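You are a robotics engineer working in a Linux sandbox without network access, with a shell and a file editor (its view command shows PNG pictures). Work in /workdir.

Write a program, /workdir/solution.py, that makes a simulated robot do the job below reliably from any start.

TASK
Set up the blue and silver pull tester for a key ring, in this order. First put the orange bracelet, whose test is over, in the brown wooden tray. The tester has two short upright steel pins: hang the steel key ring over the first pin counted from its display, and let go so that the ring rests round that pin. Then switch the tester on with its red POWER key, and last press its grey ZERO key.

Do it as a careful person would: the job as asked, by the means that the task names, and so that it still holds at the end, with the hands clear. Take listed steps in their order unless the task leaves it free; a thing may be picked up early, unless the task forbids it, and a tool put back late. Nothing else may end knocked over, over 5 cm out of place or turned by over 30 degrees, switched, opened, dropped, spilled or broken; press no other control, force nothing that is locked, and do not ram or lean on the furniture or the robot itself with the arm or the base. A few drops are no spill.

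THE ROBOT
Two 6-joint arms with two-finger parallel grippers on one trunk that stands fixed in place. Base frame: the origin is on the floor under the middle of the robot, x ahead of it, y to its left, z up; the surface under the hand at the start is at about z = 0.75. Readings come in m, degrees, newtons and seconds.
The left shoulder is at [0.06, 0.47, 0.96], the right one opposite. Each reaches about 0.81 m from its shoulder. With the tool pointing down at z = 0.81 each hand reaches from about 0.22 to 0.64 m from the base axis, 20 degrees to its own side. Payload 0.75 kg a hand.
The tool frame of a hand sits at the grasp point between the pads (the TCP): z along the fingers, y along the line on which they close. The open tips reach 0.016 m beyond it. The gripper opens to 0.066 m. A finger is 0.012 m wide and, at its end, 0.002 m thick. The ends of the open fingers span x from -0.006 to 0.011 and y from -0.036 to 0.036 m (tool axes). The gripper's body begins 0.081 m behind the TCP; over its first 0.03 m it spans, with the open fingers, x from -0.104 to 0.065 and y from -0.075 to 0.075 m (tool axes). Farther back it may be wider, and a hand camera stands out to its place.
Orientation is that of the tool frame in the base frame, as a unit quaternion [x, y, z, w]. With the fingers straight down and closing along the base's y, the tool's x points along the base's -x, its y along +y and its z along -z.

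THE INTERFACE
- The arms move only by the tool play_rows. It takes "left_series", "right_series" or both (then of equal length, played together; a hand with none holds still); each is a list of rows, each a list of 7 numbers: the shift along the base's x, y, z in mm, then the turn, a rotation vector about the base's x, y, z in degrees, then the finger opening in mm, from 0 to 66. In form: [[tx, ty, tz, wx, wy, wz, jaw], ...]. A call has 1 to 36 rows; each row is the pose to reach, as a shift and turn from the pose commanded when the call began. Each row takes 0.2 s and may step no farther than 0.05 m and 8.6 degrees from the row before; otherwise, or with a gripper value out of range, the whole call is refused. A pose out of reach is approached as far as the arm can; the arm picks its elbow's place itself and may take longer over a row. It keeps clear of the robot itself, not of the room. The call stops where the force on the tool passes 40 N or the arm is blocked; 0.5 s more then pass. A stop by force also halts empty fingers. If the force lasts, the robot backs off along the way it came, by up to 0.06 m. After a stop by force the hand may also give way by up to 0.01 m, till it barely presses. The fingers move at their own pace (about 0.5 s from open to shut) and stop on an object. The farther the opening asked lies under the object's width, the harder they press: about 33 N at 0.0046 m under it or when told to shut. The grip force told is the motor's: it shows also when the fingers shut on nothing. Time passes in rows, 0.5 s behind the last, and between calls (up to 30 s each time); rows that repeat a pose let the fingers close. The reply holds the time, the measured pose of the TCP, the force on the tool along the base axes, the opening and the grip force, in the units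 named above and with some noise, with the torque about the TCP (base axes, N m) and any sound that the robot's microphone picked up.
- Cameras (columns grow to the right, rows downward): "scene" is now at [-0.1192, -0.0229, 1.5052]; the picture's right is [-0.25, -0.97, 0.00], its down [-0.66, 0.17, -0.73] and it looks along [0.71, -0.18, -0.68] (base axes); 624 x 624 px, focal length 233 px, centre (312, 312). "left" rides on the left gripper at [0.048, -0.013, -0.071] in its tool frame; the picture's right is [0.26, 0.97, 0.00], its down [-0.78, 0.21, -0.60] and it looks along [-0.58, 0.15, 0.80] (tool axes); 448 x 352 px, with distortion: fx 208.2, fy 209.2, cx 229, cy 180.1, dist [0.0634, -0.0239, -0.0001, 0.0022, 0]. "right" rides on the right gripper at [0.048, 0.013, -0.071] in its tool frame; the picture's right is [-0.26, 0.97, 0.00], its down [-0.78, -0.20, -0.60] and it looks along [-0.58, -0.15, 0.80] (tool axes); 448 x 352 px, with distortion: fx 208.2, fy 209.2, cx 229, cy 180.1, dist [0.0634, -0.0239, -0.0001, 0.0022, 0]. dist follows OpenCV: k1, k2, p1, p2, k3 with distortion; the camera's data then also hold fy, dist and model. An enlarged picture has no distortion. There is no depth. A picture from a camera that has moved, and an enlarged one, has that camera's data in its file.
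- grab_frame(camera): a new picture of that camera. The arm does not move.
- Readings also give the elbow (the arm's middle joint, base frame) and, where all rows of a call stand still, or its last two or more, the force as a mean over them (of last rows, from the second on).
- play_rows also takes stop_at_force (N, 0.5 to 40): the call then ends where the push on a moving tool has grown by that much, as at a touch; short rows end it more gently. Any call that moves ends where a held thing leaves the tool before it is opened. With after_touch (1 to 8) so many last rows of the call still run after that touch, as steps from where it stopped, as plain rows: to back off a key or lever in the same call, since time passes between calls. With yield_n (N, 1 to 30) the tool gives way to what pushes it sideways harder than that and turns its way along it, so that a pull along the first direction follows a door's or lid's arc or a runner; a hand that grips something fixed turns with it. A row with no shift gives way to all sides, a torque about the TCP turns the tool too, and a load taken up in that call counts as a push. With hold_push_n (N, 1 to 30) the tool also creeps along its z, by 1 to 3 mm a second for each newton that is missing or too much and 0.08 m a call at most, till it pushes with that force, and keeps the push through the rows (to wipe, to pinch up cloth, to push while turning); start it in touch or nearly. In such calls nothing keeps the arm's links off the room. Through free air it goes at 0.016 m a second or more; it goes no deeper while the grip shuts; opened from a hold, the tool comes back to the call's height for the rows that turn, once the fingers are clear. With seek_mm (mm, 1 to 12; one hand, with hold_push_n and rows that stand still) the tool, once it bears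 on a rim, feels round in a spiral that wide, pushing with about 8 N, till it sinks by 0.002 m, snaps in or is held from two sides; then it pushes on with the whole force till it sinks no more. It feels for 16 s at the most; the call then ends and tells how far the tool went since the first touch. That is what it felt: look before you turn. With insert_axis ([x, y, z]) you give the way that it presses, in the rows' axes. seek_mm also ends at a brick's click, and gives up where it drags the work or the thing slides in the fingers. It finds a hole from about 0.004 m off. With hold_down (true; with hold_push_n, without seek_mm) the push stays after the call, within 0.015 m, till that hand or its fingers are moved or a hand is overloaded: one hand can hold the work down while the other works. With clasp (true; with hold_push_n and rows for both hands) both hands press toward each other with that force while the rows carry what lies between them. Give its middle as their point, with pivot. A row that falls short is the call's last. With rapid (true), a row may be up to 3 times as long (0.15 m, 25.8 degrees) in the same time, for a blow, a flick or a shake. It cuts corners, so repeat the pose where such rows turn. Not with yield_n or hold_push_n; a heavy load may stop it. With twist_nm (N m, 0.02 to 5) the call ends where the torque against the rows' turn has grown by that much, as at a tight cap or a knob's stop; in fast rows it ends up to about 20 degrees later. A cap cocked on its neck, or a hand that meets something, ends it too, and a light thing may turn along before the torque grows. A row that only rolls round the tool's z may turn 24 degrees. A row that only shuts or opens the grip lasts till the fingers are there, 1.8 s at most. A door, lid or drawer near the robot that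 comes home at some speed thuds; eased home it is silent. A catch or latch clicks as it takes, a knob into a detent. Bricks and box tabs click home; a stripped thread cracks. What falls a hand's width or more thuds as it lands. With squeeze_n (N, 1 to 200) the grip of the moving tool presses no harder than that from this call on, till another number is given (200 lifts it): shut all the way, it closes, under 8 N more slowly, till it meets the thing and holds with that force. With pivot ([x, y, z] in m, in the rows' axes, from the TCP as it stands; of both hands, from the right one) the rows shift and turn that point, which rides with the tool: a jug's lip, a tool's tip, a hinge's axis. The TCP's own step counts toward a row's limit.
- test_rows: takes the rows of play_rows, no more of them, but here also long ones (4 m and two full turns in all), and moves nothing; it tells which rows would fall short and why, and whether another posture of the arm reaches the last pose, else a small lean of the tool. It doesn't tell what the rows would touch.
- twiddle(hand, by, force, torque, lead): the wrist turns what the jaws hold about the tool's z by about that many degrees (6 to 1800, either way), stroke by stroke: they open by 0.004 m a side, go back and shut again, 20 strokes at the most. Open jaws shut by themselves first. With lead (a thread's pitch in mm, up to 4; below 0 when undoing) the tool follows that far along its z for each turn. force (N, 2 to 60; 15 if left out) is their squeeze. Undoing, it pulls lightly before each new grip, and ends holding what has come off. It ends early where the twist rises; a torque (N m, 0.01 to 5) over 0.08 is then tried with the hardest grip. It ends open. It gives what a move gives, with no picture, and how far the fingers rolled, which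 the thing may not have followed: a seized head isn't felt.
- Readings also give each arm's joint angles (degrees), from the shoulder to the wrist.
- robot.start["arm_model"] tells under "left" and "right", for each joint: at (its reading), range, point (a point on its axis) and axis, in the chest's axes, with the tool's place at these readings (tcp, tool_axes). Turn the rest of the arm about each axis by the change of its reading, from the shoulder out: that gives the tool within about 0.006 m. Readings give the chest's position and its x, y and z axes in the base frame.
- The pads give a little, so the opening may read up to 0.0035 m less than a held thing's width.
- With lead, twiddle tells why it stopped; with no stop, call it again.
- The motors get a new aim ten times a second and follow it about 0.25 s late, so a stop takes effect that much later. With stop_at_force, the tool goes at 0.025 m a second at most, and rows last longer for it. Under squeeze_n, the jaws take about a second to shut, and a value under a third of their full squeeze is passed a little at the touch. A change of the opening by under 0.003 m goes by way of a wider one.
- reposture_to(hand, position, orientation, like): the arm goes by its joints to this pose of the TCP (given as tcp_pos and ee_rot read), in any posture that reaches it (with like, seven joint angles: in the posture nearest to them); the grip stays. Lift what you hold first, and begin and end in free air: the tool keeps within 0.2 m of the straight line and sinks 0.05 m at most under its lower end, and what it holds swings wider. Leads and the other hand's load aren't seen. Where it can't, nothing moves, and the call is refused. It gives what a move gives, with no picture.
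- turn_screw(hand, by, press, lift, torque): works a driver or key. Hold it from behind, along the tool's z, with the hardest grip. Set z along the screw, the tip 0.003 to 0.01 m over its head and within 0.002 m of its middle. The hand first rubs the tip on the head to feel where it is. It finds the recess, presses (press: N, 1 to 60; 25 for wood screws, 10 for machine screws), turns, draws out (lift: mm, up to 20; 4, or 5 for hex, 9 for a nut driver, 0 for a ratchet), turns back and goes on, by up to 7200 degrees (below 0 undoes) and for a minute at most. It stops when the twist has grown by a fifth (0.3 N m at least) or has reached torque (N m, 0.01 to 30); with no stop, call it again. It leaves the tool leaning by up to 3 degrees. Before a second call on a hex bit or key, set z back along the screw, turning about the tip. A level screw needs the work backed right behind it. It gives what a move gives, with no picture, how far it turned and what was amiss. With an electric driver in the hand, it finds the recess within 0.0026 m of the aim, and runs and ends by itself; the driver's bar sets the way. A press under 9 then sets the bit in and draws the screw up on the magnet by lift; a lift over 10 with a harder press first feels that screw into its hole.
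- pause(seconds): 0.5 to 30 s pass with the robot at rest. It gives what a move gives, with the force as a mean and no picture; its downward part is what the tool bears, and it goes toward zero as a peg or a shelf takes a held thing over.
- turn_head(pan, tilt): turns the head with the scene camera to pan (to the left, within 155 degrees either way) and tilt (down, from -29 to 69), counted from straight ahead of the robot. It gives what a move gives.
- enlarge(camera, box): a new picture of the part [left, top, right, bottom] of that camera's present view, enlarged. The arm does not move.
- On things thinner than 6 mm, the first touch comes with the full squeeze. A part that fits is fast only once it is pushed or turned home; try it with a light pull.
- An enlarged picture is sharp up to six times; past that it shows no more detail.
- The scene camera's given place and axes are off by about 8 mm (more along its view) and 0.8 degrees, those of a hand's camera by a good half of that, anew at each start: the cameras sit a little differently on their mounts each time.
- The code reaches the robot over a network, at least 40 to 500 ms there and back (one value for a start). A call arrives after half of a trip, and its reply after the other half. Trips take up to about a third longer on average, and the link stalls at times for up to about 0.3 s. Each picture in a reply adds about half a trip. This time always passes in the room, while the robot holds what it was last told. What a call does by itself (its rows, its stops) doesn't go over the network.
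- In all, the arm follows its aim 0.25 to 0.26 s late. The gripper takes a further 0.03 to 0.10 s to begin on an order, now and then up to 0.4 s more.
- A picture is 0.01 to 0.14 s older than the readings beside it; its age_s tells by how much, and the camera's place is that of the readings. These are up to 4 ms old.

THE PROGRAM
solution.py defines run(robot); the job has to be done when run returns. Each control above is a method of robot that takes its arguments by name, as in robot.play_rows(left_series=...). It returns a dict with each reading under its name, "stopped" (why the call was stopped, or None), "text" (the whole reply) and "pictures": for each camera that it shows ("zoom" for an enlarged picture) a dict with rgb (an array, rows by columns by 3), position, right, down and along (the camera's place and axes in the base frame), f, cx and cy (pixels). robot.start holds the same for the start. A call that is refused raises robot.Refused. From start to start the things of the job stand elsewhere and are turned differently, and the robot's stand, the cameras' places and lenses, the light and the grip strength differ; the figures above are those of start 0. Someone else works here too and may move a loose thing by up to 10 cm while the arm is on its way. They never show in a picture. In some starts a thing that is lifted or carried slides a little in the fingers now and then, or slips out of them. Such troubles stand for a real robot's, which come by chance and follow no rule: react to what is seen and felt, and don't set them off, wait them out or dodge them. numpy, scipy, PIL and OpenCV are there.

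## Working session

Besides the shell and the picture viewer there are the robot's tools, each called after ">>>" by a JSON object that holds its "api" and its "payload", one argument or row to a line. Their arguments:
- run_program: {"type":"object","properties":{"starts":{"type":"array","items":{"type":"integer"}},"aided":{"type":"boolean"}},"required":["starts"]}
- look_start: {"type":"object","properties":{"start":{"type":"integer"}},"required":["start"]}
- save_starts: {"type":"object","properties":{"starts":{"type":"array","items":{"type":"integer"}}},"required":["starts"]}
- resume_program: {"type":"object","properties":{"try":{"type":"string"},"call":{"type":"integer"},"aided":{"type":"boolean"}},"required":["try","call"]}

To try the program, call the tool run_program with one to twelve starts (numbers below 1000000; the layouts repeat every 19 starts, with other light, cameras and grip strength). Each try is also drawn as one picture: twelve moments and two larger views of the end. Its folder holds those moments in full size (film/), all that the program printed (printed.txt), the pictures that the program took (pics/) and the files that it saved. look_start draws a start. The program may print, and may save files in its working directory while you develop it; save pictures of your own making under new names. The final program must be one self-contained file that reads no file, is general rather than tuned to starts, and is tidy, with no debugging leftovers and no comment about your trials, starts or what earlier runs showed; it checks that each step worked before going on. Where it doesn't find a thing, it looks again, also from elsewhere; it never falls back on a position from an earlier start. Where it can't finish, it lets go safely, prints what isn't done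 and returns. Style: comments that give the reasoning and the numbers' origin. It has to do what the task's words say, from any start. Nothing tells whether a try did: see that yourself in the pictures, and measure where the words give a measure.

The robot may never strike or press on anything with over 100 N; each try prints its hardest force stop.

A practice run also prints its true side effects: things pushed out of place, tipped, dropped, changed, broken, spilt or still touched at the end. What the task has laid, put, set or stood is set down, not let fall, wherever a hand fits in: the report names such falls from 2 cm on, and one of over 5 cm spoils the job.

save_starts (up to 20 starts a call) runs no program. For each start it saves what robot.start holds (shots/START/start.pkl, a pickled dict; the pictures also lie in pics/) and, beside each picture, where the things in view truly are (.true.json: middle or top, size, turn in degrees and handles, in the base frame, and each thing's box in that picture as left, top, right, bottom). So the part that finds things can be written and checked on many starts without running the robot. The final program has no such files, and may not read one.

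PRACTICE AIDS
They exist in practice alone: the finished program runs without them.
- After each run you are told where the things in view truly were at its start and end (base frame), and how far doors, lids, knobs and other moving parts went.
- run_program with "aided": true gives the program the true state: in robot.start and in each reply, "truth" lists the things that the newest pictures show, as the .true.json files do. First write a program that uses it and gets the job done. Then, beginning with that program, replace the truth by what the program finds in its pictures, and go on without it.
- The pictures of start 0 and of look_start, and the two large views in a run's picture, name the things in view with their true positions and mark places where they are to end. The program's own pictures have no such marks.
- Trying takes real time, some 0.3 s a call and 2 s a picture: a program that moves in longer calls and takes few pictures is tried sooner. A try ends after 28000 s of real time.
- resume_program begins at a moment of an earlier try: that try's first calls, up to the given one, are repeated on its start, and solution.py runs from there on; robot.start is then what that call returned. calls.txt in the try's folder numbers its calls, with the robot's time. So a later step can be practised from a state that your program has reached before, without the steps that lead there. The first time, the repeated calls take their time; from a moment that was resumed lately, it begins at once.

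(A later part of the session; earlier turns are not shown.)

>>> {"api": "run_program", "payload": {
  "starts": [0],
  "aided": true
}}

```text
start 0: the program ran to its end; ended at 7 s after 9 calls; force stops 0; side effects: none; picture: runs/002_start0/film.png
truly, at the start (base frame, m): orange bracelet middle [0.328, -0.331, 0.759], turned -5.0 degrees; wooden tray top [0.665, -0.38, 0.754], turned -90.0 degrees; large key ring middle [0.367, 0.013, 0.752], turned 179.0 degrees; tester pins top [0.475, -0.02, 0.768], turned -90.0 degrees; tester power key middle [0.451, 0.102, 0.798], slid to -0.0 (shut 0.0, open 0.002); tester zero key middle [0.451, 0.07, 0.798], slid to -0.0 (shut 0.0, open 0.002); tester slide middle [0.475, -0.103, 0.789], slid to -0.0 (shut 0.0, open 0.045); counter clear key middle [0.456, -0.264, 0.787], slid to -0.0 (shut 0.0, open 0.002); counter add key middle [0.456, -0.296, 0.787], slid to -0.0 (shut 0.0, open 0.002); tally counter middle [0.47, -0.28, 0.767], turned -90.0 degrees; fuser plunger middle [0.55, 0.23, 0.886], slid to -0.0 (shut 0.0, open 0.022); jig slider middle [0.635, -0.1, 0.783], slid to 0.0 (shut 0.0, open 0.08); blue zip pull middle [0.435, 0.288, 0.754], turned -85.0 degrees; black buckle middle [0.478, -0.416, 0.754], turned -20.0 degrees; bracelet jig middle [0.635, -0.08, 0.784], turned -90.0 degrees; cord end fuser middle [0.55, 0.3, 0.813], turned -90.0 degrees
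truly, at the end (base frame, m): orange bracelet middle [0.328, -0.331, 0.759], turned -5.0 degrees; wooden tray top [0.665, -0.38, 0.754], turned -90.0 degrees; large key ring middle [0.367, 0.013, 0.752], turned 179.0 degrees; tester pins top [0.475, -0.02, 0.768], turned -90.0 degrees; tester power key middle [0.451, 0.102, 0.798], slid to -0.0 (shut 0.0, open 0.002); tester zero key middle [0.451, 0.07, 0.798], slid to -0.0 (shut 0.0, open 0.002); rubber stamp middle [0.45, 0.54, 0.789], turned -80.0 degrees; fuser power key middle [0.52, 0.375, 0.792], slid to -0.0 (shut 0.0, open 0.002); fuser plunger middle [0.55, 0.23, 0.886], slid to -0.0 (shut 0.0, open 0.022); order card middle [0.26, 0.6, 0.75], turned -86.0 degrees; black buckle tongue middle [0.472, -0.432, 0.754], turned -20.0 degrees; blue zip pull middle [0.435, 0.288, 0.754], turned -85.0 degrees; black buckle middle [0.478, -0.416, 0.754], turned -20.0 degrees; red bead middle [0.635, 0.597, 0.897], turned -90.0 degrees; red bead middle [0.631, 0.619, 0.897], turned -90.0 degrees; length of olive paracord middle [0.48, -0.704, 0.752]
truly, parts that move: tester power key slides from 0 (shut) to 2 (open) mm: -0 at the start, -0 to -0 on the way, -0 at the end; tester zero key slides from 0 (shut) to 2 (open) mm: -0 at the start, -0 to -0 on the way, -0 at the end; tester slide slides from 0 (shut) to 45 (open) mm: -0 at the start, -0 to -0 on the way, -0 at the end; counter clear key slides from 0 (shut) to 2 (open) mm: -0 at the start, -0 to -0 on the way, -0 at the end; counter add key slides from 0 (shut) to 2 (open) mm: -0 at the start, -0 to -0 on the way, -0 at the end; fuser plunger slides from 0 (shut) to 22 (open) mm: -0 at the start, -0 to -0 on the way, -0 at the end; jig slider slides from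 0 (shut) to 80 (open) mm: 0 at the start, 0 to 0 on the way, 0 at the end; fuser power key slides from 0 (shut) to 2 (open) mm: -0 at the start, -0 to -0 on the way, -0 at the end
rasp_force: 0.1
right_joint angles: [-16.8, -14.7, 0.0, 101.0, 0.1, 94.1, -16.8]
right_elbow: [0.042, -0.4652, 1.2651]
chest position: [-0.0001, -0.0001, 0.96]
chest axes: [[1.0, 0.0, 0.0], [0.0, 1.0, 0.0], [0.0, 0.0, 1.0]]
head pan, tilt: [0.1, 52.0]
dict_keys(['stopped', 'text', 'time_s', 'left_tcp_pos', 'left_ee_rot', 'left_force', 'left_wrist_torque', 'left_gripper_width', 'left_grasp_force', 'left_joint angles', 'left_elbow', 'right_tcp_pos', 'right_ee_rot', 'right_force', 'right_wrist_torque', 'right_gripper_width', 'right_grasp_force', 'right_joint angles', 'right_elbow', 'chest position', 'chest axes', 'head pan, tilt', 'truth', 'pictures']) dict_keys([])
taken
dict_keys(['stopped', 'text', 'taken', 'truth', 'pictures'])
tester pins {'position': array([-1.2550e-01,  1.0000e-04,  1.4912e+00]), 'right': array([ 0.0014, -1.    ,  0.    ]), 'down': array([-0.788 , -0.0011, -0.6157]), 'along': array([ 0.6157,  0.0008, -0.788 ]), 'f': 1400.4, 'cx': 282.0, 'cy': 354.0, 'age_s': 0.038, 'rgb': (624, 624, 3)}
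wooden tray {'position': array([-1.2550e-01,  1.0000e-04,  1.4912e+00]), 'right': array([ 0.0014, -1.    ,  0.    ]), 'down': array([-0.788 , -0.0011, -0.6157]), 'along': array([ 0.6157,  0.0008, -0.788 ]), 'f': 1400.4, 'cx': -186.0, 'cy': 534.0, 'age_s': 0.023, 'rgb': (624, 624, 3)}
orange bracelet {'position': array([-1.2550e-01,  1.0000e-04,  1.4912e+00]), 'right': array([ 0.0014, -1.    ,  0.    ]), 'down': array([-0.788 , -0.0011, -0.6157]), 'along': array([ 0.6157,  0.0008, -0.788 ]), 'f': 2427.4, 'cx': -624.0, 'cy': 52.0, 'age_s': 0.035, 'rgb': (624, 624, 3)}
large key ring {'position': array([-1.2550e-01,  1.0000e-04,  1.4912e+00]), 'right': array([ 0.0014, -1.    ,  0.    ]), 'down': array([-0.788 , -0.0011, -0.6157]), 'along': array([ 0.6157,  0.0008, -0.788 ]), 'f': 2427.4, 'cx': 353.6, 'cy': 135.2, 'age_s': 0.036, 'rgb': (624, 624, 3)}
tester zero key {'position': array([-1.2550e-01,  1.0000e-04,  1.4912e+00]), 'right': array([ 0.0014, -1.    ,  0.    ]), 'down': array([-0.788 , -0.0011, -0.6157]), 'along': array([ 0.6157,  0.0008, -0.788 ]), 'f': 2912.8, 'cx': 536.6, 'cy': 411.8, 'age_s': 0.021, 'rgb': (624, 624, 3)}
tester pins {'position': array([-1.2550e-01,  1.0000e-04,  1.4912e+00]), 'right': array([ 0.0014, -1.    ,  0.    ]), 'down': array([-0.788 , -0.0011, -0.6157]), 'along': array([ 0.6157,  0.0008, -0.788 ]), 'f': 485.5, 'cx': 301.6, 'cy': 326.6, 'age_s': 0.016, 'rgb': (624, 624, 3)}
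2.08 times; it has an f, cx and cy of its own
```

```bash
cd /workdir; ls -R runs/002_start0 | head -80; head -30 runs/002_start0/printed.txt; cat runs/002_start0/calls.txt
```

```text
runs/002_start0:
calls.txt
film
film.png
pics
printed.txt
solution.py

runs/002_start0/film:
00_0s.png
01_0s.png
02_0s.png
03_5s.png
04_5s.png
05_5s.png
06_5s.png
07_5s.png
08_5s.png
09_7s.png
10_7s.png
11_7s.png

runs/002_start0/pics:
000_left.json
000_left.png
000_right.json
000_right.png
000_scene.json
000_scene.png
003_scene.json
003_scene.png
004_zoom.json
004_zoom.png
005_zoom.json
005_zoom.png
006_zoom.json
006_zoom.png
007_zoom.json
007_zoom.png
008_zoom.json
008_zoom.png
009_zoom.json
009_zoom.png
dict_keys(['orange bracelet', 'wooden tray', 'large key ring', 'tester pins', 'tester power key', 'tester zero key', 'tester slide', 'counter clear key', 'counter add key', 'tally counter', 'fuser plunger', 'jig slider', 'blue zip pull', 'black buckle', 'bracelet jig', 'cord end fuser'])
time_s: 3.0
left_tcp_pos: [0.3319, 0.4486, 1.0813]
left_ee_rot: [0.001, 1.0, -0.003, -0.01]
left_force: [7.5, -1.2, -0.3]
left_wrist_torque: [0.04, -0.39, 0.06]
left_gripper_width: 0.066
left_grasp_force: 0.1
left_joint angles: [4.2, -15.5, 0.0, 102.4, 0.5, 94.2, 4.0]
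left_elbow: [0.037, 0.472, 1.2651]
right_tcp_pos: [0.3273, -0.549, 1.0846]
right_ee_rot: [-0.002, 1.0, 0.002, -0.004]
right_force: [-11.0, 4.0, -9.6]
right_wrist_torque: [-0.12, -0.35, -0.04]
right_gripper_width: 0.066
right_grasp_force: 0.1
right_joint angles: [-16.5, -14.8, 0.0, 101.2, 0.1, 94.1, -16.7]
right_elbow: [0.042, -0.4652, 1.2651]
left joints allow a turn about the tool's z of: [170.0, -170.0]
right joints allow a turn about the tool's z of: [190.0, -150.0]
chest position: [-0.0001, -0.0001, 0.96]
chest axes: [[1.0, 0.0, 0.0], [0.0, 1.0, 0.0], [0.0, 0.0, 1.0]]
head pan, tilt: [-14.6, 42.8]
dict_keys(['stopped', 'text', 'time_s', 'left_tcp_pos', 'left_ee_rot', 'left_force', 'left_wrist_torque', 'left_gripper_width', 'left_grasp_force', 'left_joint angles', 'left_elbow', 'right_tcp_pos', 'right_ee_rot', 'right_force', 'right_wrist_torque', 'right_gripper_width', 'right_grasp_force', 'right_joint angles', 'right_elbow', "left joints allow a turn about the tool's z of", "right joints allow a turn about the tool's z of", 'chest position', 'chest axes', 'head pan, tilt', 'truth', 'pictures']) dict_keys([])
time_s: 4.4
left_tcp_pos: [0.3318, 0.4501, 1.0815]
left_ee_rot: [0.0, 1.0, -0.003, -0.01]
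left_force: [6.0, -2.2, -0.5]
left_wrist_torque: [0.08, -0.35, 0.05]
left_gripper_width: 0.066
1 3.0 s play_rows
2 4.4 s turn_head
3 4.6 s grab_frame
4 4.9 s enlarge
5 5.3 s enlarge
6 5.6 s enlarge
7 5.9 s enlarge
8 6.2 s enlarge
9 6.6 s enlarge
```

View /workdir/runs/002_start0/film.png

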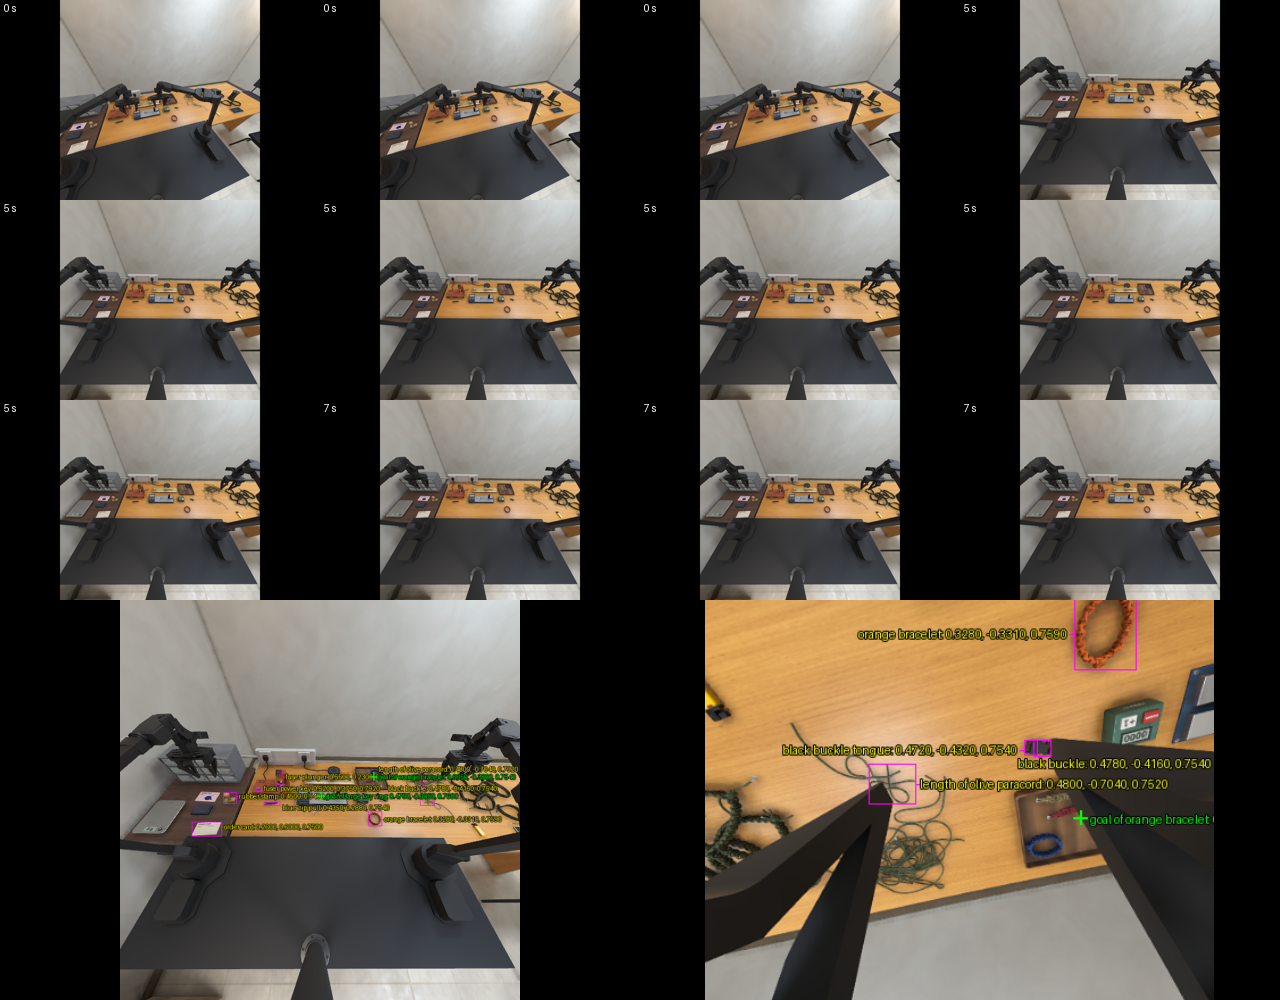

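```bash
cd /workdir; cat > mont.py <<'E'
import sys,glob
from PIL import Image, ImageDraw
def mont(files,out,cols=3,scale=1.0):
    ims=[Image.open(f).convert('RGB') for f in files]
    w=int(max(i.width for i in ims)*scale);h=int(max(i.height for i in ims)*scale)
    rows=(len(ims)+cols-1)//cols
    W=Image.new('RGB',(w*cols,h*rows))
    d=ImageDraw.Draw(W)
    for i,im in enumerate(ims):
        if scale!=1: im=im.resize((int(im.width*scale),int(im.height*scale)),Image.LANCZOS)
        W.paste(im,(w*(i%cols),h*(i//cols)))
        p=files[i].split('/')
        d.text((w*(i%cols)+2,h*(i//cols)+2),(p[1] if len(p)>2 else '')+' '+p[-1],fill=(0,255,0))
    W.save(out)
if __name__=='__main__':
    mont(sys.argv[3:],'pics/m.png',int(sys.argv[1]),float(sys.argv[2]))
E
python3 mont.py 3 1 runs/002_start0/pics/*zoom.png
```

```text
(no output)
```

View /workdir/pics/m.png

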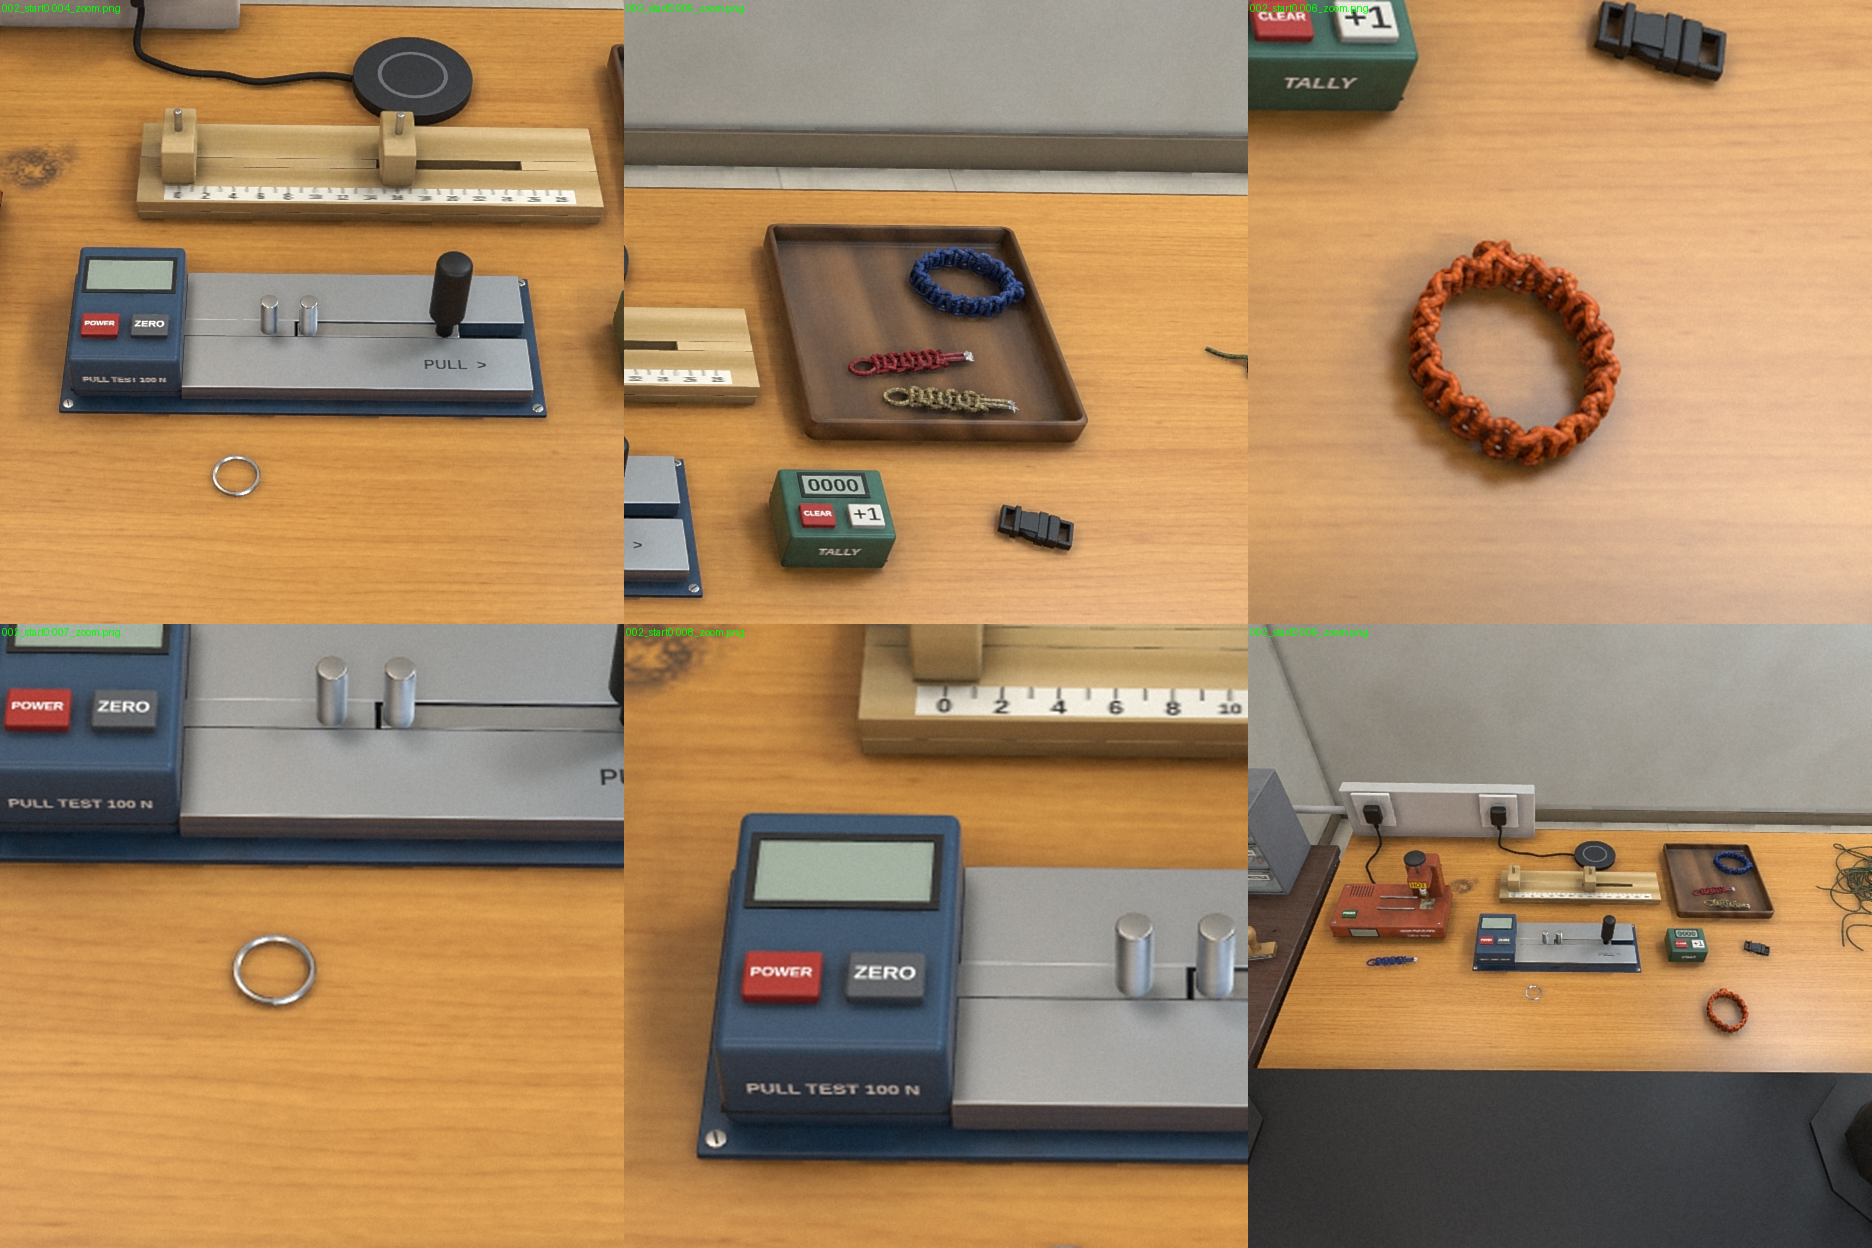

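```bash
cd /workdir; mkdir -p dev; cat > dev/base.py <<'E'
import numpy as np, pickle
from scipy.spatial.transform import Rotation as Rot
def proj(p,P):
    d=np.array(P)-p['position']; z=d@p['along']
    return p['cx']+p['f']*(d@p['right'])/z, p['cy']+p['f']*(d@p['down'])/z
def tool(a,t):
    a,t=np.radians([a,t])
    z=np.array([np.sin(t)*np.cos(a),np.sin(t)*np.sin(a),-np.cos(t)]); y=np.array([-np.sin(a),np.cos(a),0])
    return np.c_[np.cross(y,z),y,z]
class Rb:
    def __init__(s,robot):
        s.r=robot; s.o=robot.start; s.log=[]; s.jaw={'left':66,'right':66}; s.T={}; s.n=0; s.upd(robot.start)
        s.cmd={h:s.pose(h) for h in('left','right')}
    def upd(s,o):
        if 'left_tcp_pos' in o: s.o=o
        for t in o.get('truth') or []: s.T[t['name']]=t
    def call(s,name,**k):
        o=getattr(s.r,name)(**k); s.n+=1; s.upd(o)
        s.log.append((s.n,name,k,{a:b for a,b in o.items() if a!='pictures'})); return o
    def pose(s,h): return np.array(s.o[h+'_tcp_pos']),Rot.from_quat(s.o[h+'_ee_rot']).as_matrix()
    def move(s,h,p=None,R=None,jaw=None,step=40,hold=1,meas=False,say=True,**k):
        p0,R0=s.pose(h) if meas else s.cmd[h]
        p=p0 if p is None else np.array(p,float); R=R0 if R is None else R
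        if jaw is not None: s.jaw[h]=jaw
        d=(p-p0)*1000; w=Rot.from_matrix(R@R0.T).as_rotvec(degrees=True)
        n=int(max(1,np.ceil(np.linalg.norm(d)/step),np.ceil(np.linalg.norm(w)/8)))
        rows=[[*(d*min(1,(i+1)/n)),*(w*min(1,(i+1)/n)),s.jaw[h]] for i in range(n+hold)]
        o=s.call('play_rows',**{h+'_series':[[float(x) for x in r] for r in rows]},**k)
        s.cmd[h]=(p,R); pm,Rm=s.pose(h)
        if say: print(s.n,h,'to',p.round(4),'err',((pm-p)*1000).round(1),Rot.from_matrix(Rm@R.T).as_rotvec(degrees=True).round(1),'F',o[h+'_force'],'w',o[h+'_gripper_width'],o[h+'_grasp_force'],o['stopped'],o.get('sound',''))
        return o
    def zoom(s,cam,P,h,p):
        u,v=proj(p,P); return s.call('enlarge',camera=cam,box=[int(u-h),int(v-h),int(u+h),int(v+h)])
    def save(s): pickle.dump(s.log,open('log.pkl','wb'))
E
cat dev/base.py > solution.py; cat >> solution.py <<'E'
def run(robot):
    r=Rb(robot)
    pin=np.array(r.T['tester pins']['top'])+[0,0.015,0]
    r.move('right',[0.33,-0.5,1.08])
    r.call('turn_head',pan=0,tilt=52)
    sc=r.call('grab_frame',camera='scene')['pictures']['scene']
    P=np.array([0.30,0.1,0.85])
    for a in (0,-90):
        r.move('left',P,tool(a,0))
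        r.zoom('scene',P+[0,0,0.05],45,sc)
    for j in (66,45,33,15,0):
        r.move('left',jaw=j,hold=3)
        r.call('grab_frame',camera='left')
        o=r.call('enlarge',camera='left',box=[112,60,336,236])
    print(o['text'],{a:(b if a!='rgb' else b.shape) for a,b in o['pictures']['zoom'].items()})
    r.zoom('scene',P,25,sc)
    r.move('left',jaw=66,hold=3)
    for d,a,t in (([-0.06,0.12,0.14],-45,10),([-0.04,0.06,0.12],-45,10),([-0.06,0.06,0.12],0,10),([0,0.15,0.12],-90,10),([-0.03,0.1,0.08],-45,0),([0,0,0.10],-45,20),([0,0,0.065],-45,15)):
        r.move('left',pin+d,tool(a,t),hold=2)
        r.call('grab_frame',camera='left')
        o=r.call('enlarge',camera='left',box=[0,0,448,352])
    print(o['text'],{a:(b if a!='rgb' else b.shape) for a,b in o['pictures']['zoom'].items()})
    r.zoom('scene',pin,52,sc)
    r.save()
E
```

```text
(no output)
```

>>> {"api": "run_program", "payload": {
  "starts": [0],
  "aided": true
}}

```text
start 0: the program ran to its end; ended at 44 s after 46 calls; force stops 0; side effects: none; picture: runs/003_start0/film.png
truly, at the start (base frame, m): orange bracelet middle [0.328, -0.331, 0.759], turned -5.0 degrees; wooden tray top [0.665, -0.38, 0.754], turned -90.0 degrees; large key ring middle [0.367, 0.013, 0.752], turned 179.0 degrees; tester pins top [0.475, -0.02, 0.768], turned -90.0 degrees; tester power key middle [0.451, 0.102, 0.798], slid to -0.0 (shut 0.0, open 0.002); tester zero key middle [0.451, 0.07, 0.798], slid to -0.0 (shut 0.0, open 0.002); tester slide middle [0.475, -0.103, 0.789], slid to -0.0 (shut 0.0, open 0.045); counter clear key middle [0.456, -0.264, 0.787], slid to -0.0 (shut 0.0, open 0.002); counter add key middle [0.456, -0.296, 0.787], slid to -0.0 (shut 0.0, open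 0.002); tally counter middle [0.47, -0.28, 0.767], turned -90.0 degrees; fuser plunger middle [0.55, 0.23, 0.886], slid to -0.0 (shut 0.0, open 0.022); jig slider middle [0.635, -0.1, 0.783], slid to 0.0 (shut 0.0, open 0.08); blue zip pull middle [0.435, 0.288, 0.754], turned -85.0 degrees; black buckle middle [0.478, -0.416, 0.754], turned -20.0 degrees; bracelet jig middle [0.635, -0.08, 0.784], turned -90.0 degrees; cord end fuser middle [0.55, 0.3, 0.813], turned -90.0 degrees
truly, at the end (base frame, m): orange bracelet middle [0.328, -0.331, 0.759], turned -5.0 degrees; wooden tray top [0.665, -0.38, 0.754], turned -90.0 degrees; large key ring middle [0.367, 0.013, 0.752], turned 179.0 degrees; tester pins top [0.475, -0.02, 0.768], turned -90.0 degrees; tester power key middle [0.451, 0.102, 0.798], slid to -0.0 (shut 0.0, open 0.002); tester zero key middle [0.451, 0.07, 0.798], slid to -0.0 (shut 0.0, open 0.002); tester slide middle [0.475, -0.103, 0.789], slid to -0.0 (shut 0.0, open 0.045); bracelet jig middle [0.635, -0.08, 0.784], turned -90.0 degrees; jig slider middle [0.635, -0.1, 0.783], slid to 0.0 (shut 0.0, open 0.08); fuser plunger middle [0.55, 0.23, 0.886], slid to -0.0 (shut 0.0, open 0.022); counter clear key middle [0.456, -0.264, 0.787], slid to -0.0 (shut 0.0, open 0.002); blue zip pull middle [0.435, 0.288, 0.754], turned -85.0 degrees; cord end fuser middle [0.55, 0.3, 0.813], turned -90.0 degrees; tally counter middle [0.47, -0.28, 0.767], turned -90.0 degrees; charging pad cord middle [0.76, 0.033, 0.759]; counter add key middle [0.456, -0.296, 0.787], slid to -0.0 (shut 0.0, open 0.002)
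truly, parts that move: tester power key slides from 0 (shut) to 2 (open) mm: -0 at the start, -0 to -0 on the way, -0 at the end; tester zero key slides from 0 (shut) to 2 (open) mm: -0 at the start, -0 to -0 on the way, -0 at the end; tester slide slides from 0 (shut) to 45 (open) mm: -0 at the start, -0 to -0 on the way, -0 at the end; counter clear key slides from 0 (shut) to 2 (open) mm: -0 at the start, -0 to -0 on the way, -0 at the end; counter add key slides from 0 (shut) to 2 (open) mm: -0 at the start, -0 to -0 on the way, -0 at the end; fuser plunger slides from 0 (shut) to 22 (open) mm: -0 at the start, -0 to -0 on the way, -0 at the end; jig slider slides from 0 (shut) to 80 (open) mm: 0 at the start, 0 to 0 on the way, 0 at the end; fuser power key slides from 0 (shut) to 2 (open) mm: -0 at the start, -0 to -0 on the way, -0 at the end
1 right to [ 0.33 -0.5   1.08] err [ 0.7 -0.5 -1. ] [ 0.8  0.8 -0. ] F [-3.7, 1.6, -9.3] w 0.066 0.1 None 
4 left to [0.3  0.1  0.85] err [-1.  -0.7  9.3] [-0.7 -0.3 -0.1] F [2.0, -3.7, 6.8] w 0.066 0.2 None 
6 left to [0.3  0.1  0.85] err [-3.1  4.5  4.2] [0.4 1.5 0.2] F [-4.5, 6.0, 1.8] w 0.066 0.1 None 
8 left to [0.3  0.1  0.85] err [-2.9  4.3  4.1] [0.3 1.5 0.2] F [-4.1, 5.0, 3.2] w 0.066 0.0 None 
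11 left to [0.3  0.1  0.85] err [-2.7  3.8  4. ] [0.2 1.4 0.2] F [-1.1, 1.2, 2.3] w 0.0449 0.0 None 
14 left to [0.3  0.1  0.85] err [-2.3  3.8  3.9] [ 0.2  1.3 -0. ] F [-6.2, 8.9, 0.6] w 0.033 0.0 None 
17 left to [0.3  0.1  0.85] err [-2.6  3.7  3.6] [ 0.2  1.4 -0. ] F [0.7, -0.9, 2.8] w 0.015 0.1 None 
20 left to [0.3  0.1  0.85] err [-2.6  3.6  3.6] [0.2 1.4 0.2] F [-1.1, 0.3, 1.3] w 0.0 25.9 None 
2.03 times; it has an f, cx and cy of its own {'position': array([0.2865, 0.1526, 0.9243]), 'right': array([ 0.9658,  0.2582, -0.0206]), 'down': array([ 0.2205, -0.7778,  0.5886]), 'along': array([ 0.1359, -0.573 , -0.8082]), 'f': 423.2, 'cx': 234.4, 'cy': 238.9, 'age_s': 0.025, 'rgb': (352, 448, 3)}
24 left to [0.3  0.1  0.85] err [-2.6  3.6  3.3] [0.2 1.4 0.2] F [-0.9, 0.7, 2.7] w 0.0656 0.0 None 
25 left to [0.415 0.115 0.908] err [-4.8  3.   1.6] [-0.5  0.9 -0.4] F [-12.7, 13.5, -3.1] w 0.0656 0.1 None 
28 left to [0.435 0.055 0.888] err [-3.7  5.   0.9] [-0.5  1.  -0.2] F [-16.8, 18.1, -2.1] w 0.0656 0.1 None 
31 left to [0.415 0.055 0.888] err [-1.5  3.5 -2.1] [-0.4  0.4 -0.2] F [-3.3, 4.2, -1.0] w 0.0656 0.1 None 
34 left to [0.475 0.145 0.888] err [-3.9  3.   2.2] [ 0.1  1.6 -0.2] F [-17.9, 12.2, -2.2] w 0.0656 0.0 None 
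37 left to [0.445 0.095 0.848] err [-3.   5.   2.1] [-0.4  1.  -0.2] F [-17.2, 17.3, -0.6] w 0.0656 0.0 None 
40 left to [ 0.475 -0.005  0.868] err [-3.8  7.  -1.4] [ 0.1  1.4 -0.3] F [-17.4, 20.4, 0.6] w 0.0656 0.0 None 
43 left to [ 0.475 -0.005  0.833] err [-3.   5.5 -0.7] [-0.   1.1 -0.2] F [-19.5, 21.9, 0.2] w 0.0656 0.0 None 
1.04 times; it has an f, cx and cy of its own {'position': array([0.4188, 0.0386, 0.8888]), 'right': array([ 0.51  ,  0.8569, -0.0756]), 'down': array([ 0.5775, -0.2759,  0.7684]), 'along': array([ 0.6376, -0.4355, -0.6355]), 'f': 215.6, 'cx': 230.9, 'cy': 179.9, 'age_s': 0.019, 'rgb': (352, 448, 3)}
```

```bash
cd /workdir; ls runs/003_start0 runs/003_start0/pics | tr '\n' ' '; P=runs/003_start0/pics; python3 mont.py 4 0.75 $P/005_zoom.png $P/007_zoom.png $P/023_zoom.png $P/046_zoom.png; cp pics/m.png pics/m1.png;  python3 mont.py 4 1 $P/009_left.png $P/015_left.png $P/021_left.png $P/022_zoom.png $P/016_zoom.png $P/0{26,29,32,35,38,41,44}_left.png
```

```text
runs/003_start0: calls.txt film film.png log.pkl pics printed.txt solution.py  runs/003_start0/pics: 000_left.json 000_left.png 000_right.json 000_right.png 000_scene.json 000_scene.png 003_scene.json 003_scene.png 005_zoom.json 005_zoom.png 008_zoom.json 008_zoom.png 010_left.json 010_left.png 011_zoom.json 011_zoom.png 013_left.json 013_left.png 014_zoom.json 014_zoom.png 017_left.json 017_left.png 018_zoom.json 018_zoom.png 020_left.json 020_left.png 021_zoom.json 021_zoom.png 023_left.json 023_left.png 024_zoom.json 024_zoom.png 026_zoom.json 026_zoom.png 029_left.json 029_left.png 031_zoom.json 031_zoom.png 033_left.json 033_left.png 034_zoom.json 034_zoom.png 036_left.json 036_left.png 038_zoom.json 038_zoom.png 040_left.json 040_left.png 041_zoom.json 041_zoom.png 044_left.json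 044_left.png 045_zoom.json 045_zoom.png 047_left.json 047_left.png 048_zoom.json 048_zoom.png 050_left.json 050_left.png 051_zoom.json 051_zoom.png 052_zoom.json 052_zoom.png Traceback (most recent call last):
  File "/workdir/mont.py", line 16, in <module>
    mont(sys.argv[3:],'pics/m.png',int(sys.argv[1]),float(sys.argv[2]))
    ~~~~^^^^^^^^^^^^^^^^^^^^^^^^^^^^^^^^^^^^^^^^^^^^^^^^^^^^^^^^^^^^^^^
  File "/workdir/mont.py", line 4, in mont
    ims=[Image.open(f).convert('RGB') for f in files]
         ~~~~~~~~~~^^^
    fp = builtins.open(filename, "rb")
FileNotFoundError: [Errno 2] No such file or directory: 'runs/003_start0/pics/007_zoom.png'
Traceback (most recent call last):
  File "/workdir/mont.py", line 16, in <module>
    mont(sys.argv[3:],'pics/m.png',int(sys.argv[1]),float(sys.argv[2]))
    ~~~~^^^^^^^^^^^^^^^^^^^^^^^^^^^^^^^^^^^^^^^^^^^^^^^^^^^^^^^^^^^^^^^
  File "/workdir/mont.py", line 4, in mont
    ims=[Image.open(f).convert('RGB') for f in files]
         ~~~~~~~~~~^^^
FileNotFoundError: [Errno 2] No such file or directory: 'runs/003_start0/pics/009_left.png'
```

View /workdir/pics/m1.png

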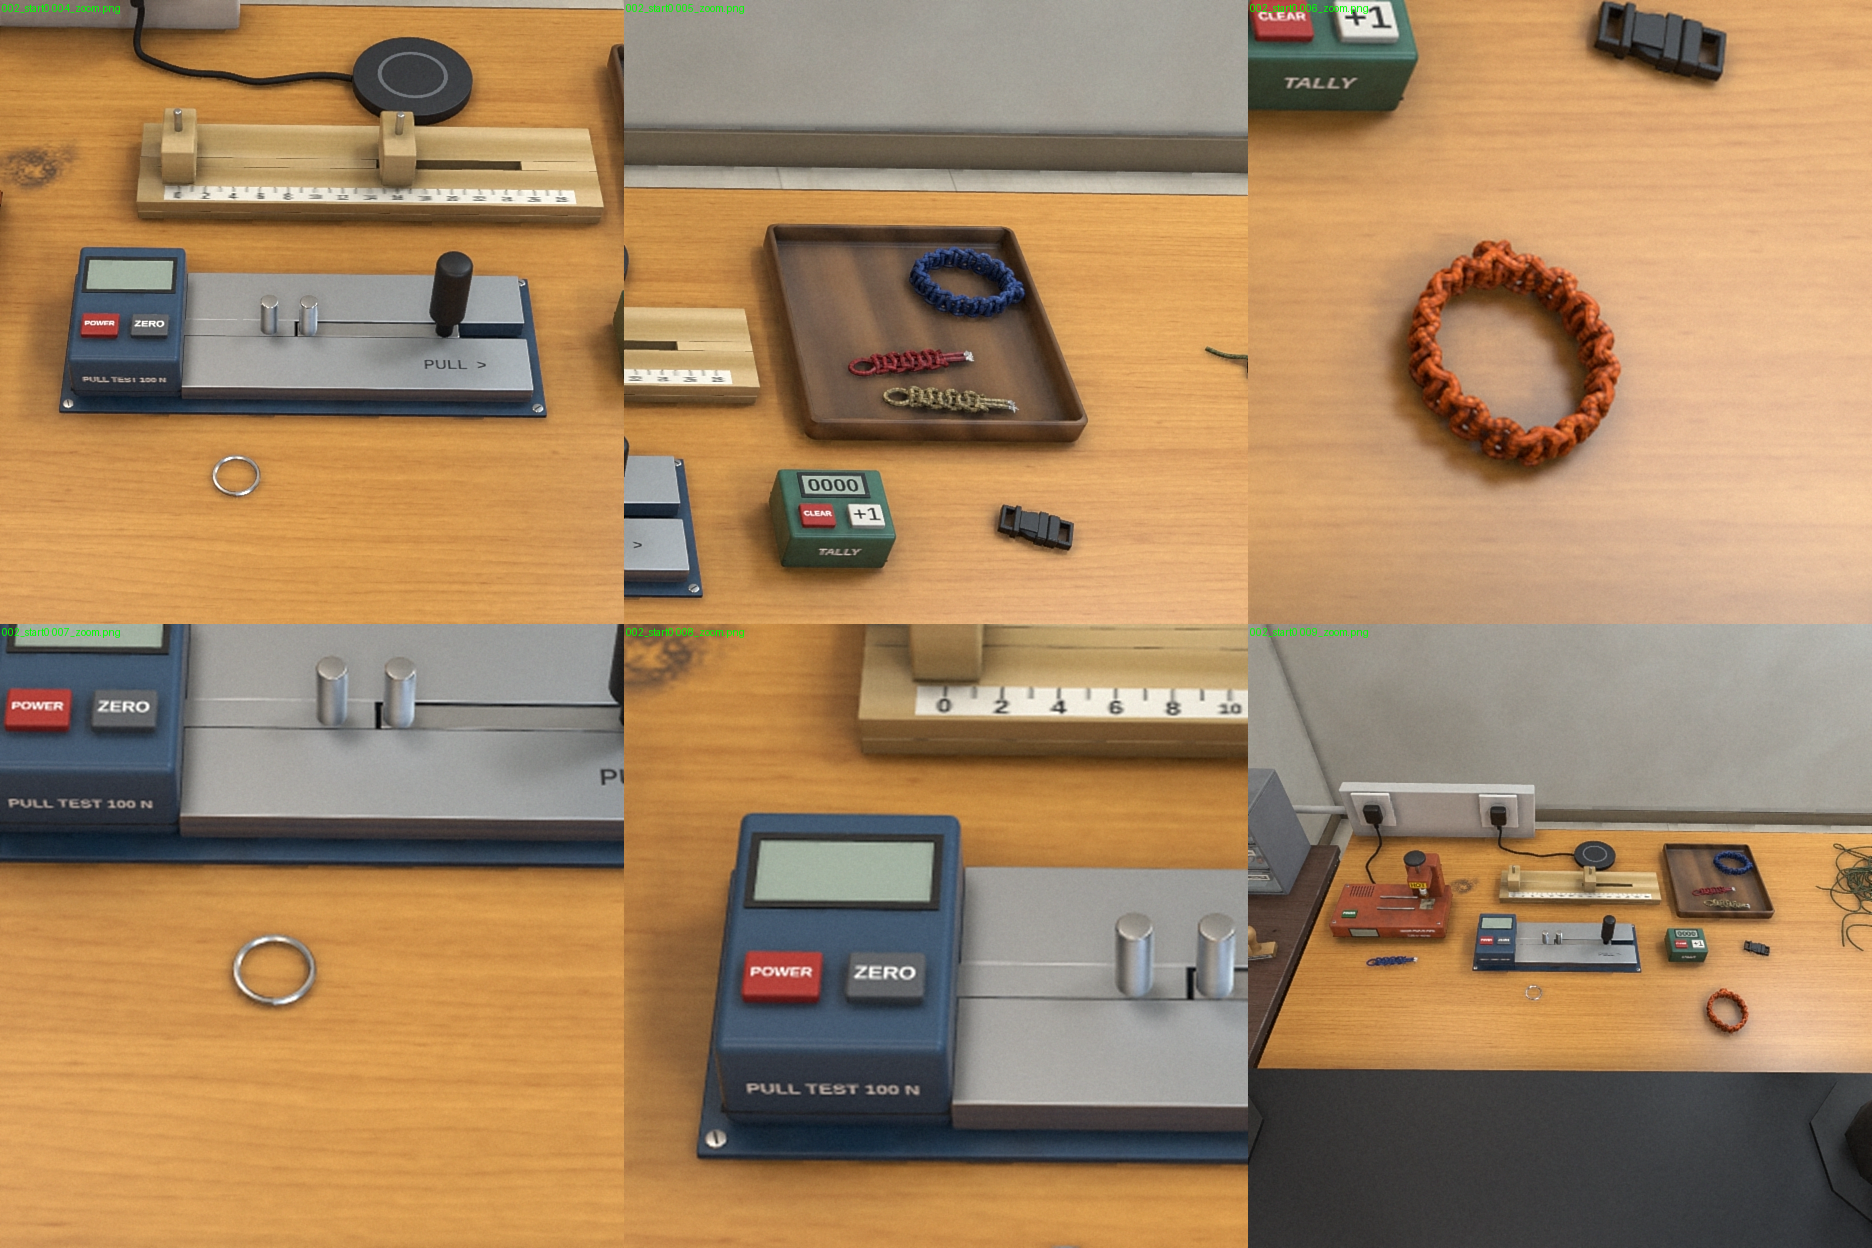

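View /workdir/pics/m.png

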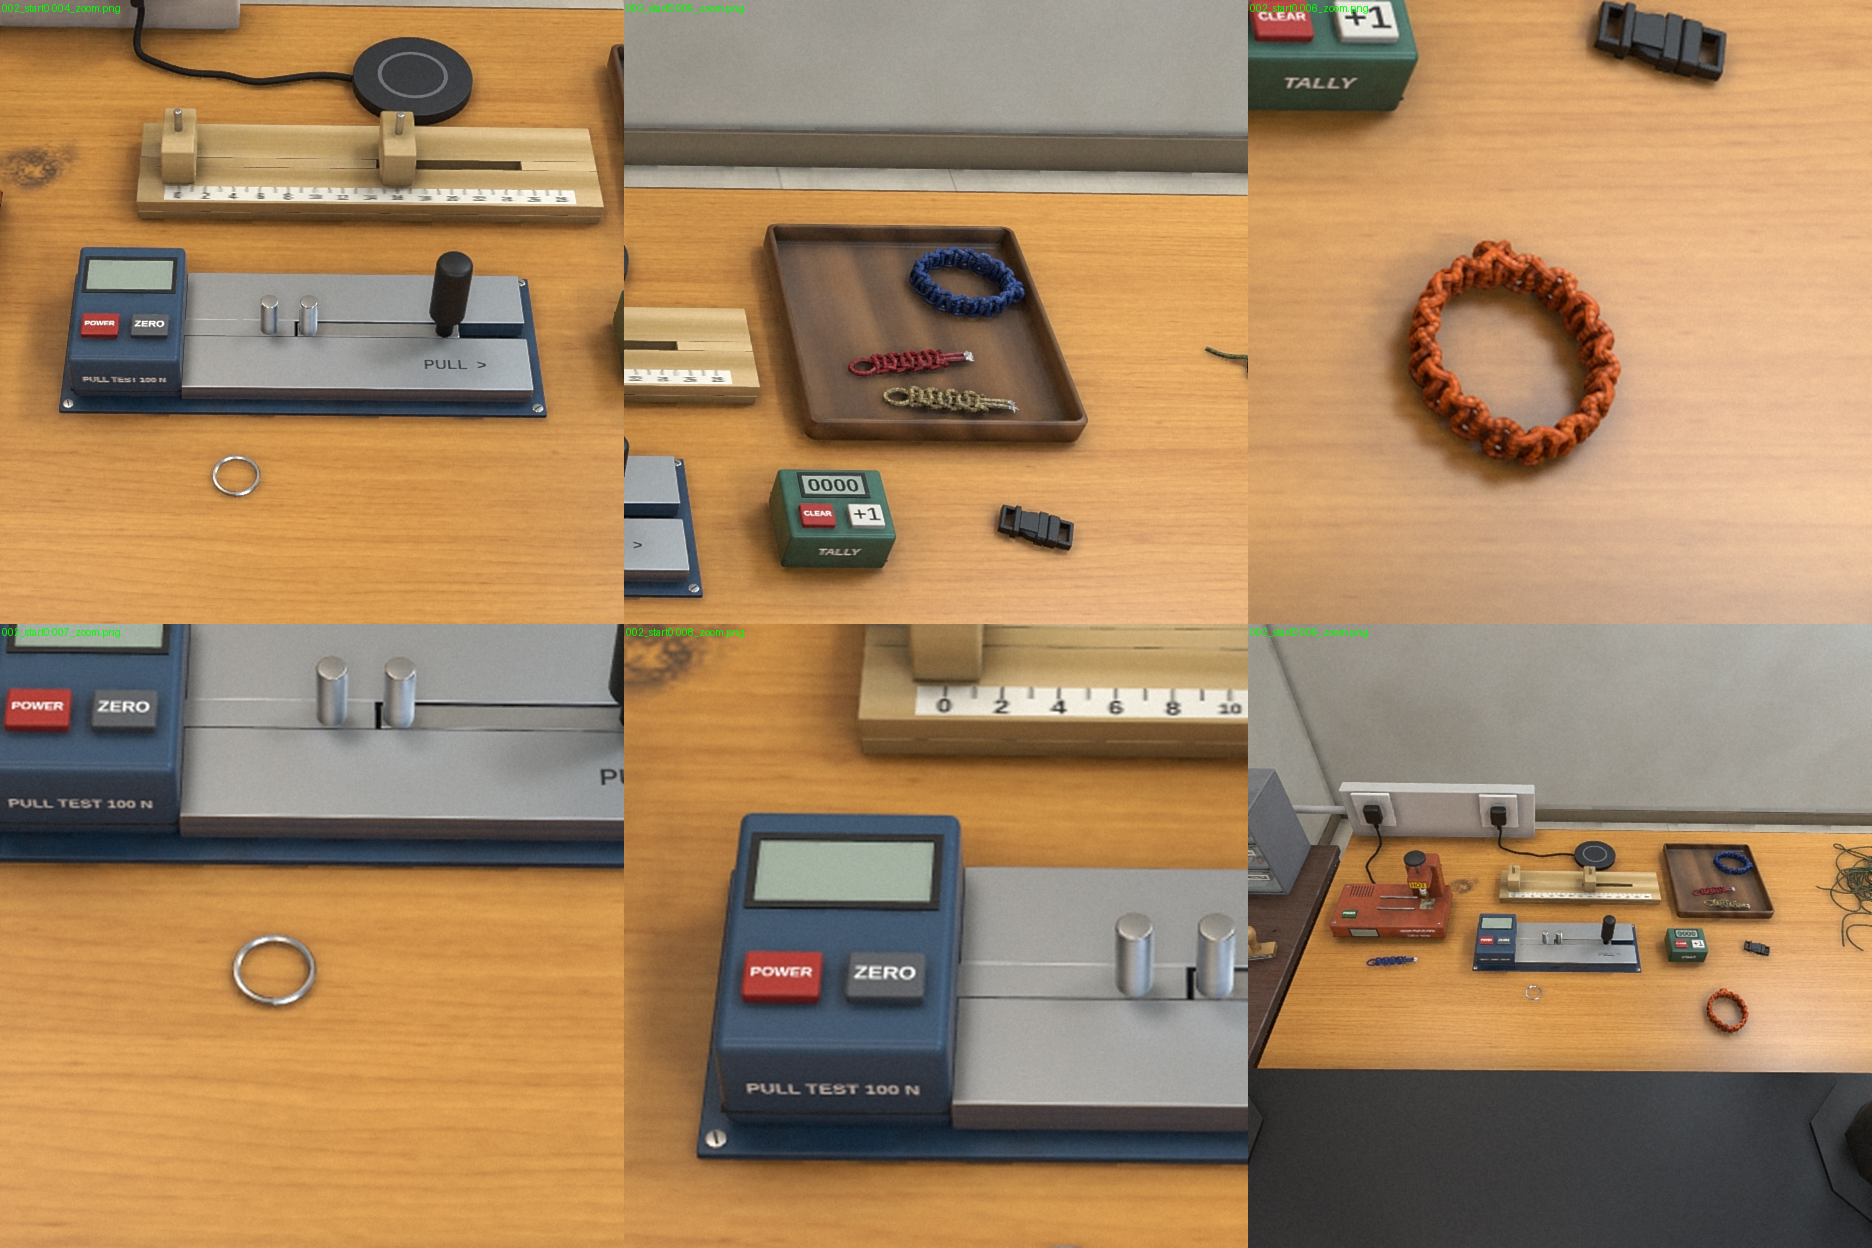

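```bash
cd /workdir; rm pics/m*.png; P=runs/003_start0/pics; python3 mont.py 4 0.75 $P/005_zoom.png $P/008_zoom.png $P/026_zoom.png $P/052_zoom.png; cp pics/m.png pics/m1.png;  python3 mont.py 4 1 $P/010_left.png $P/017_left.png $P/023_left.png $P/024_zoom.png $P/018_zoom.png $P/0{29,33,36,40,44,47,50}_left.png
```

```text
(no output)
```

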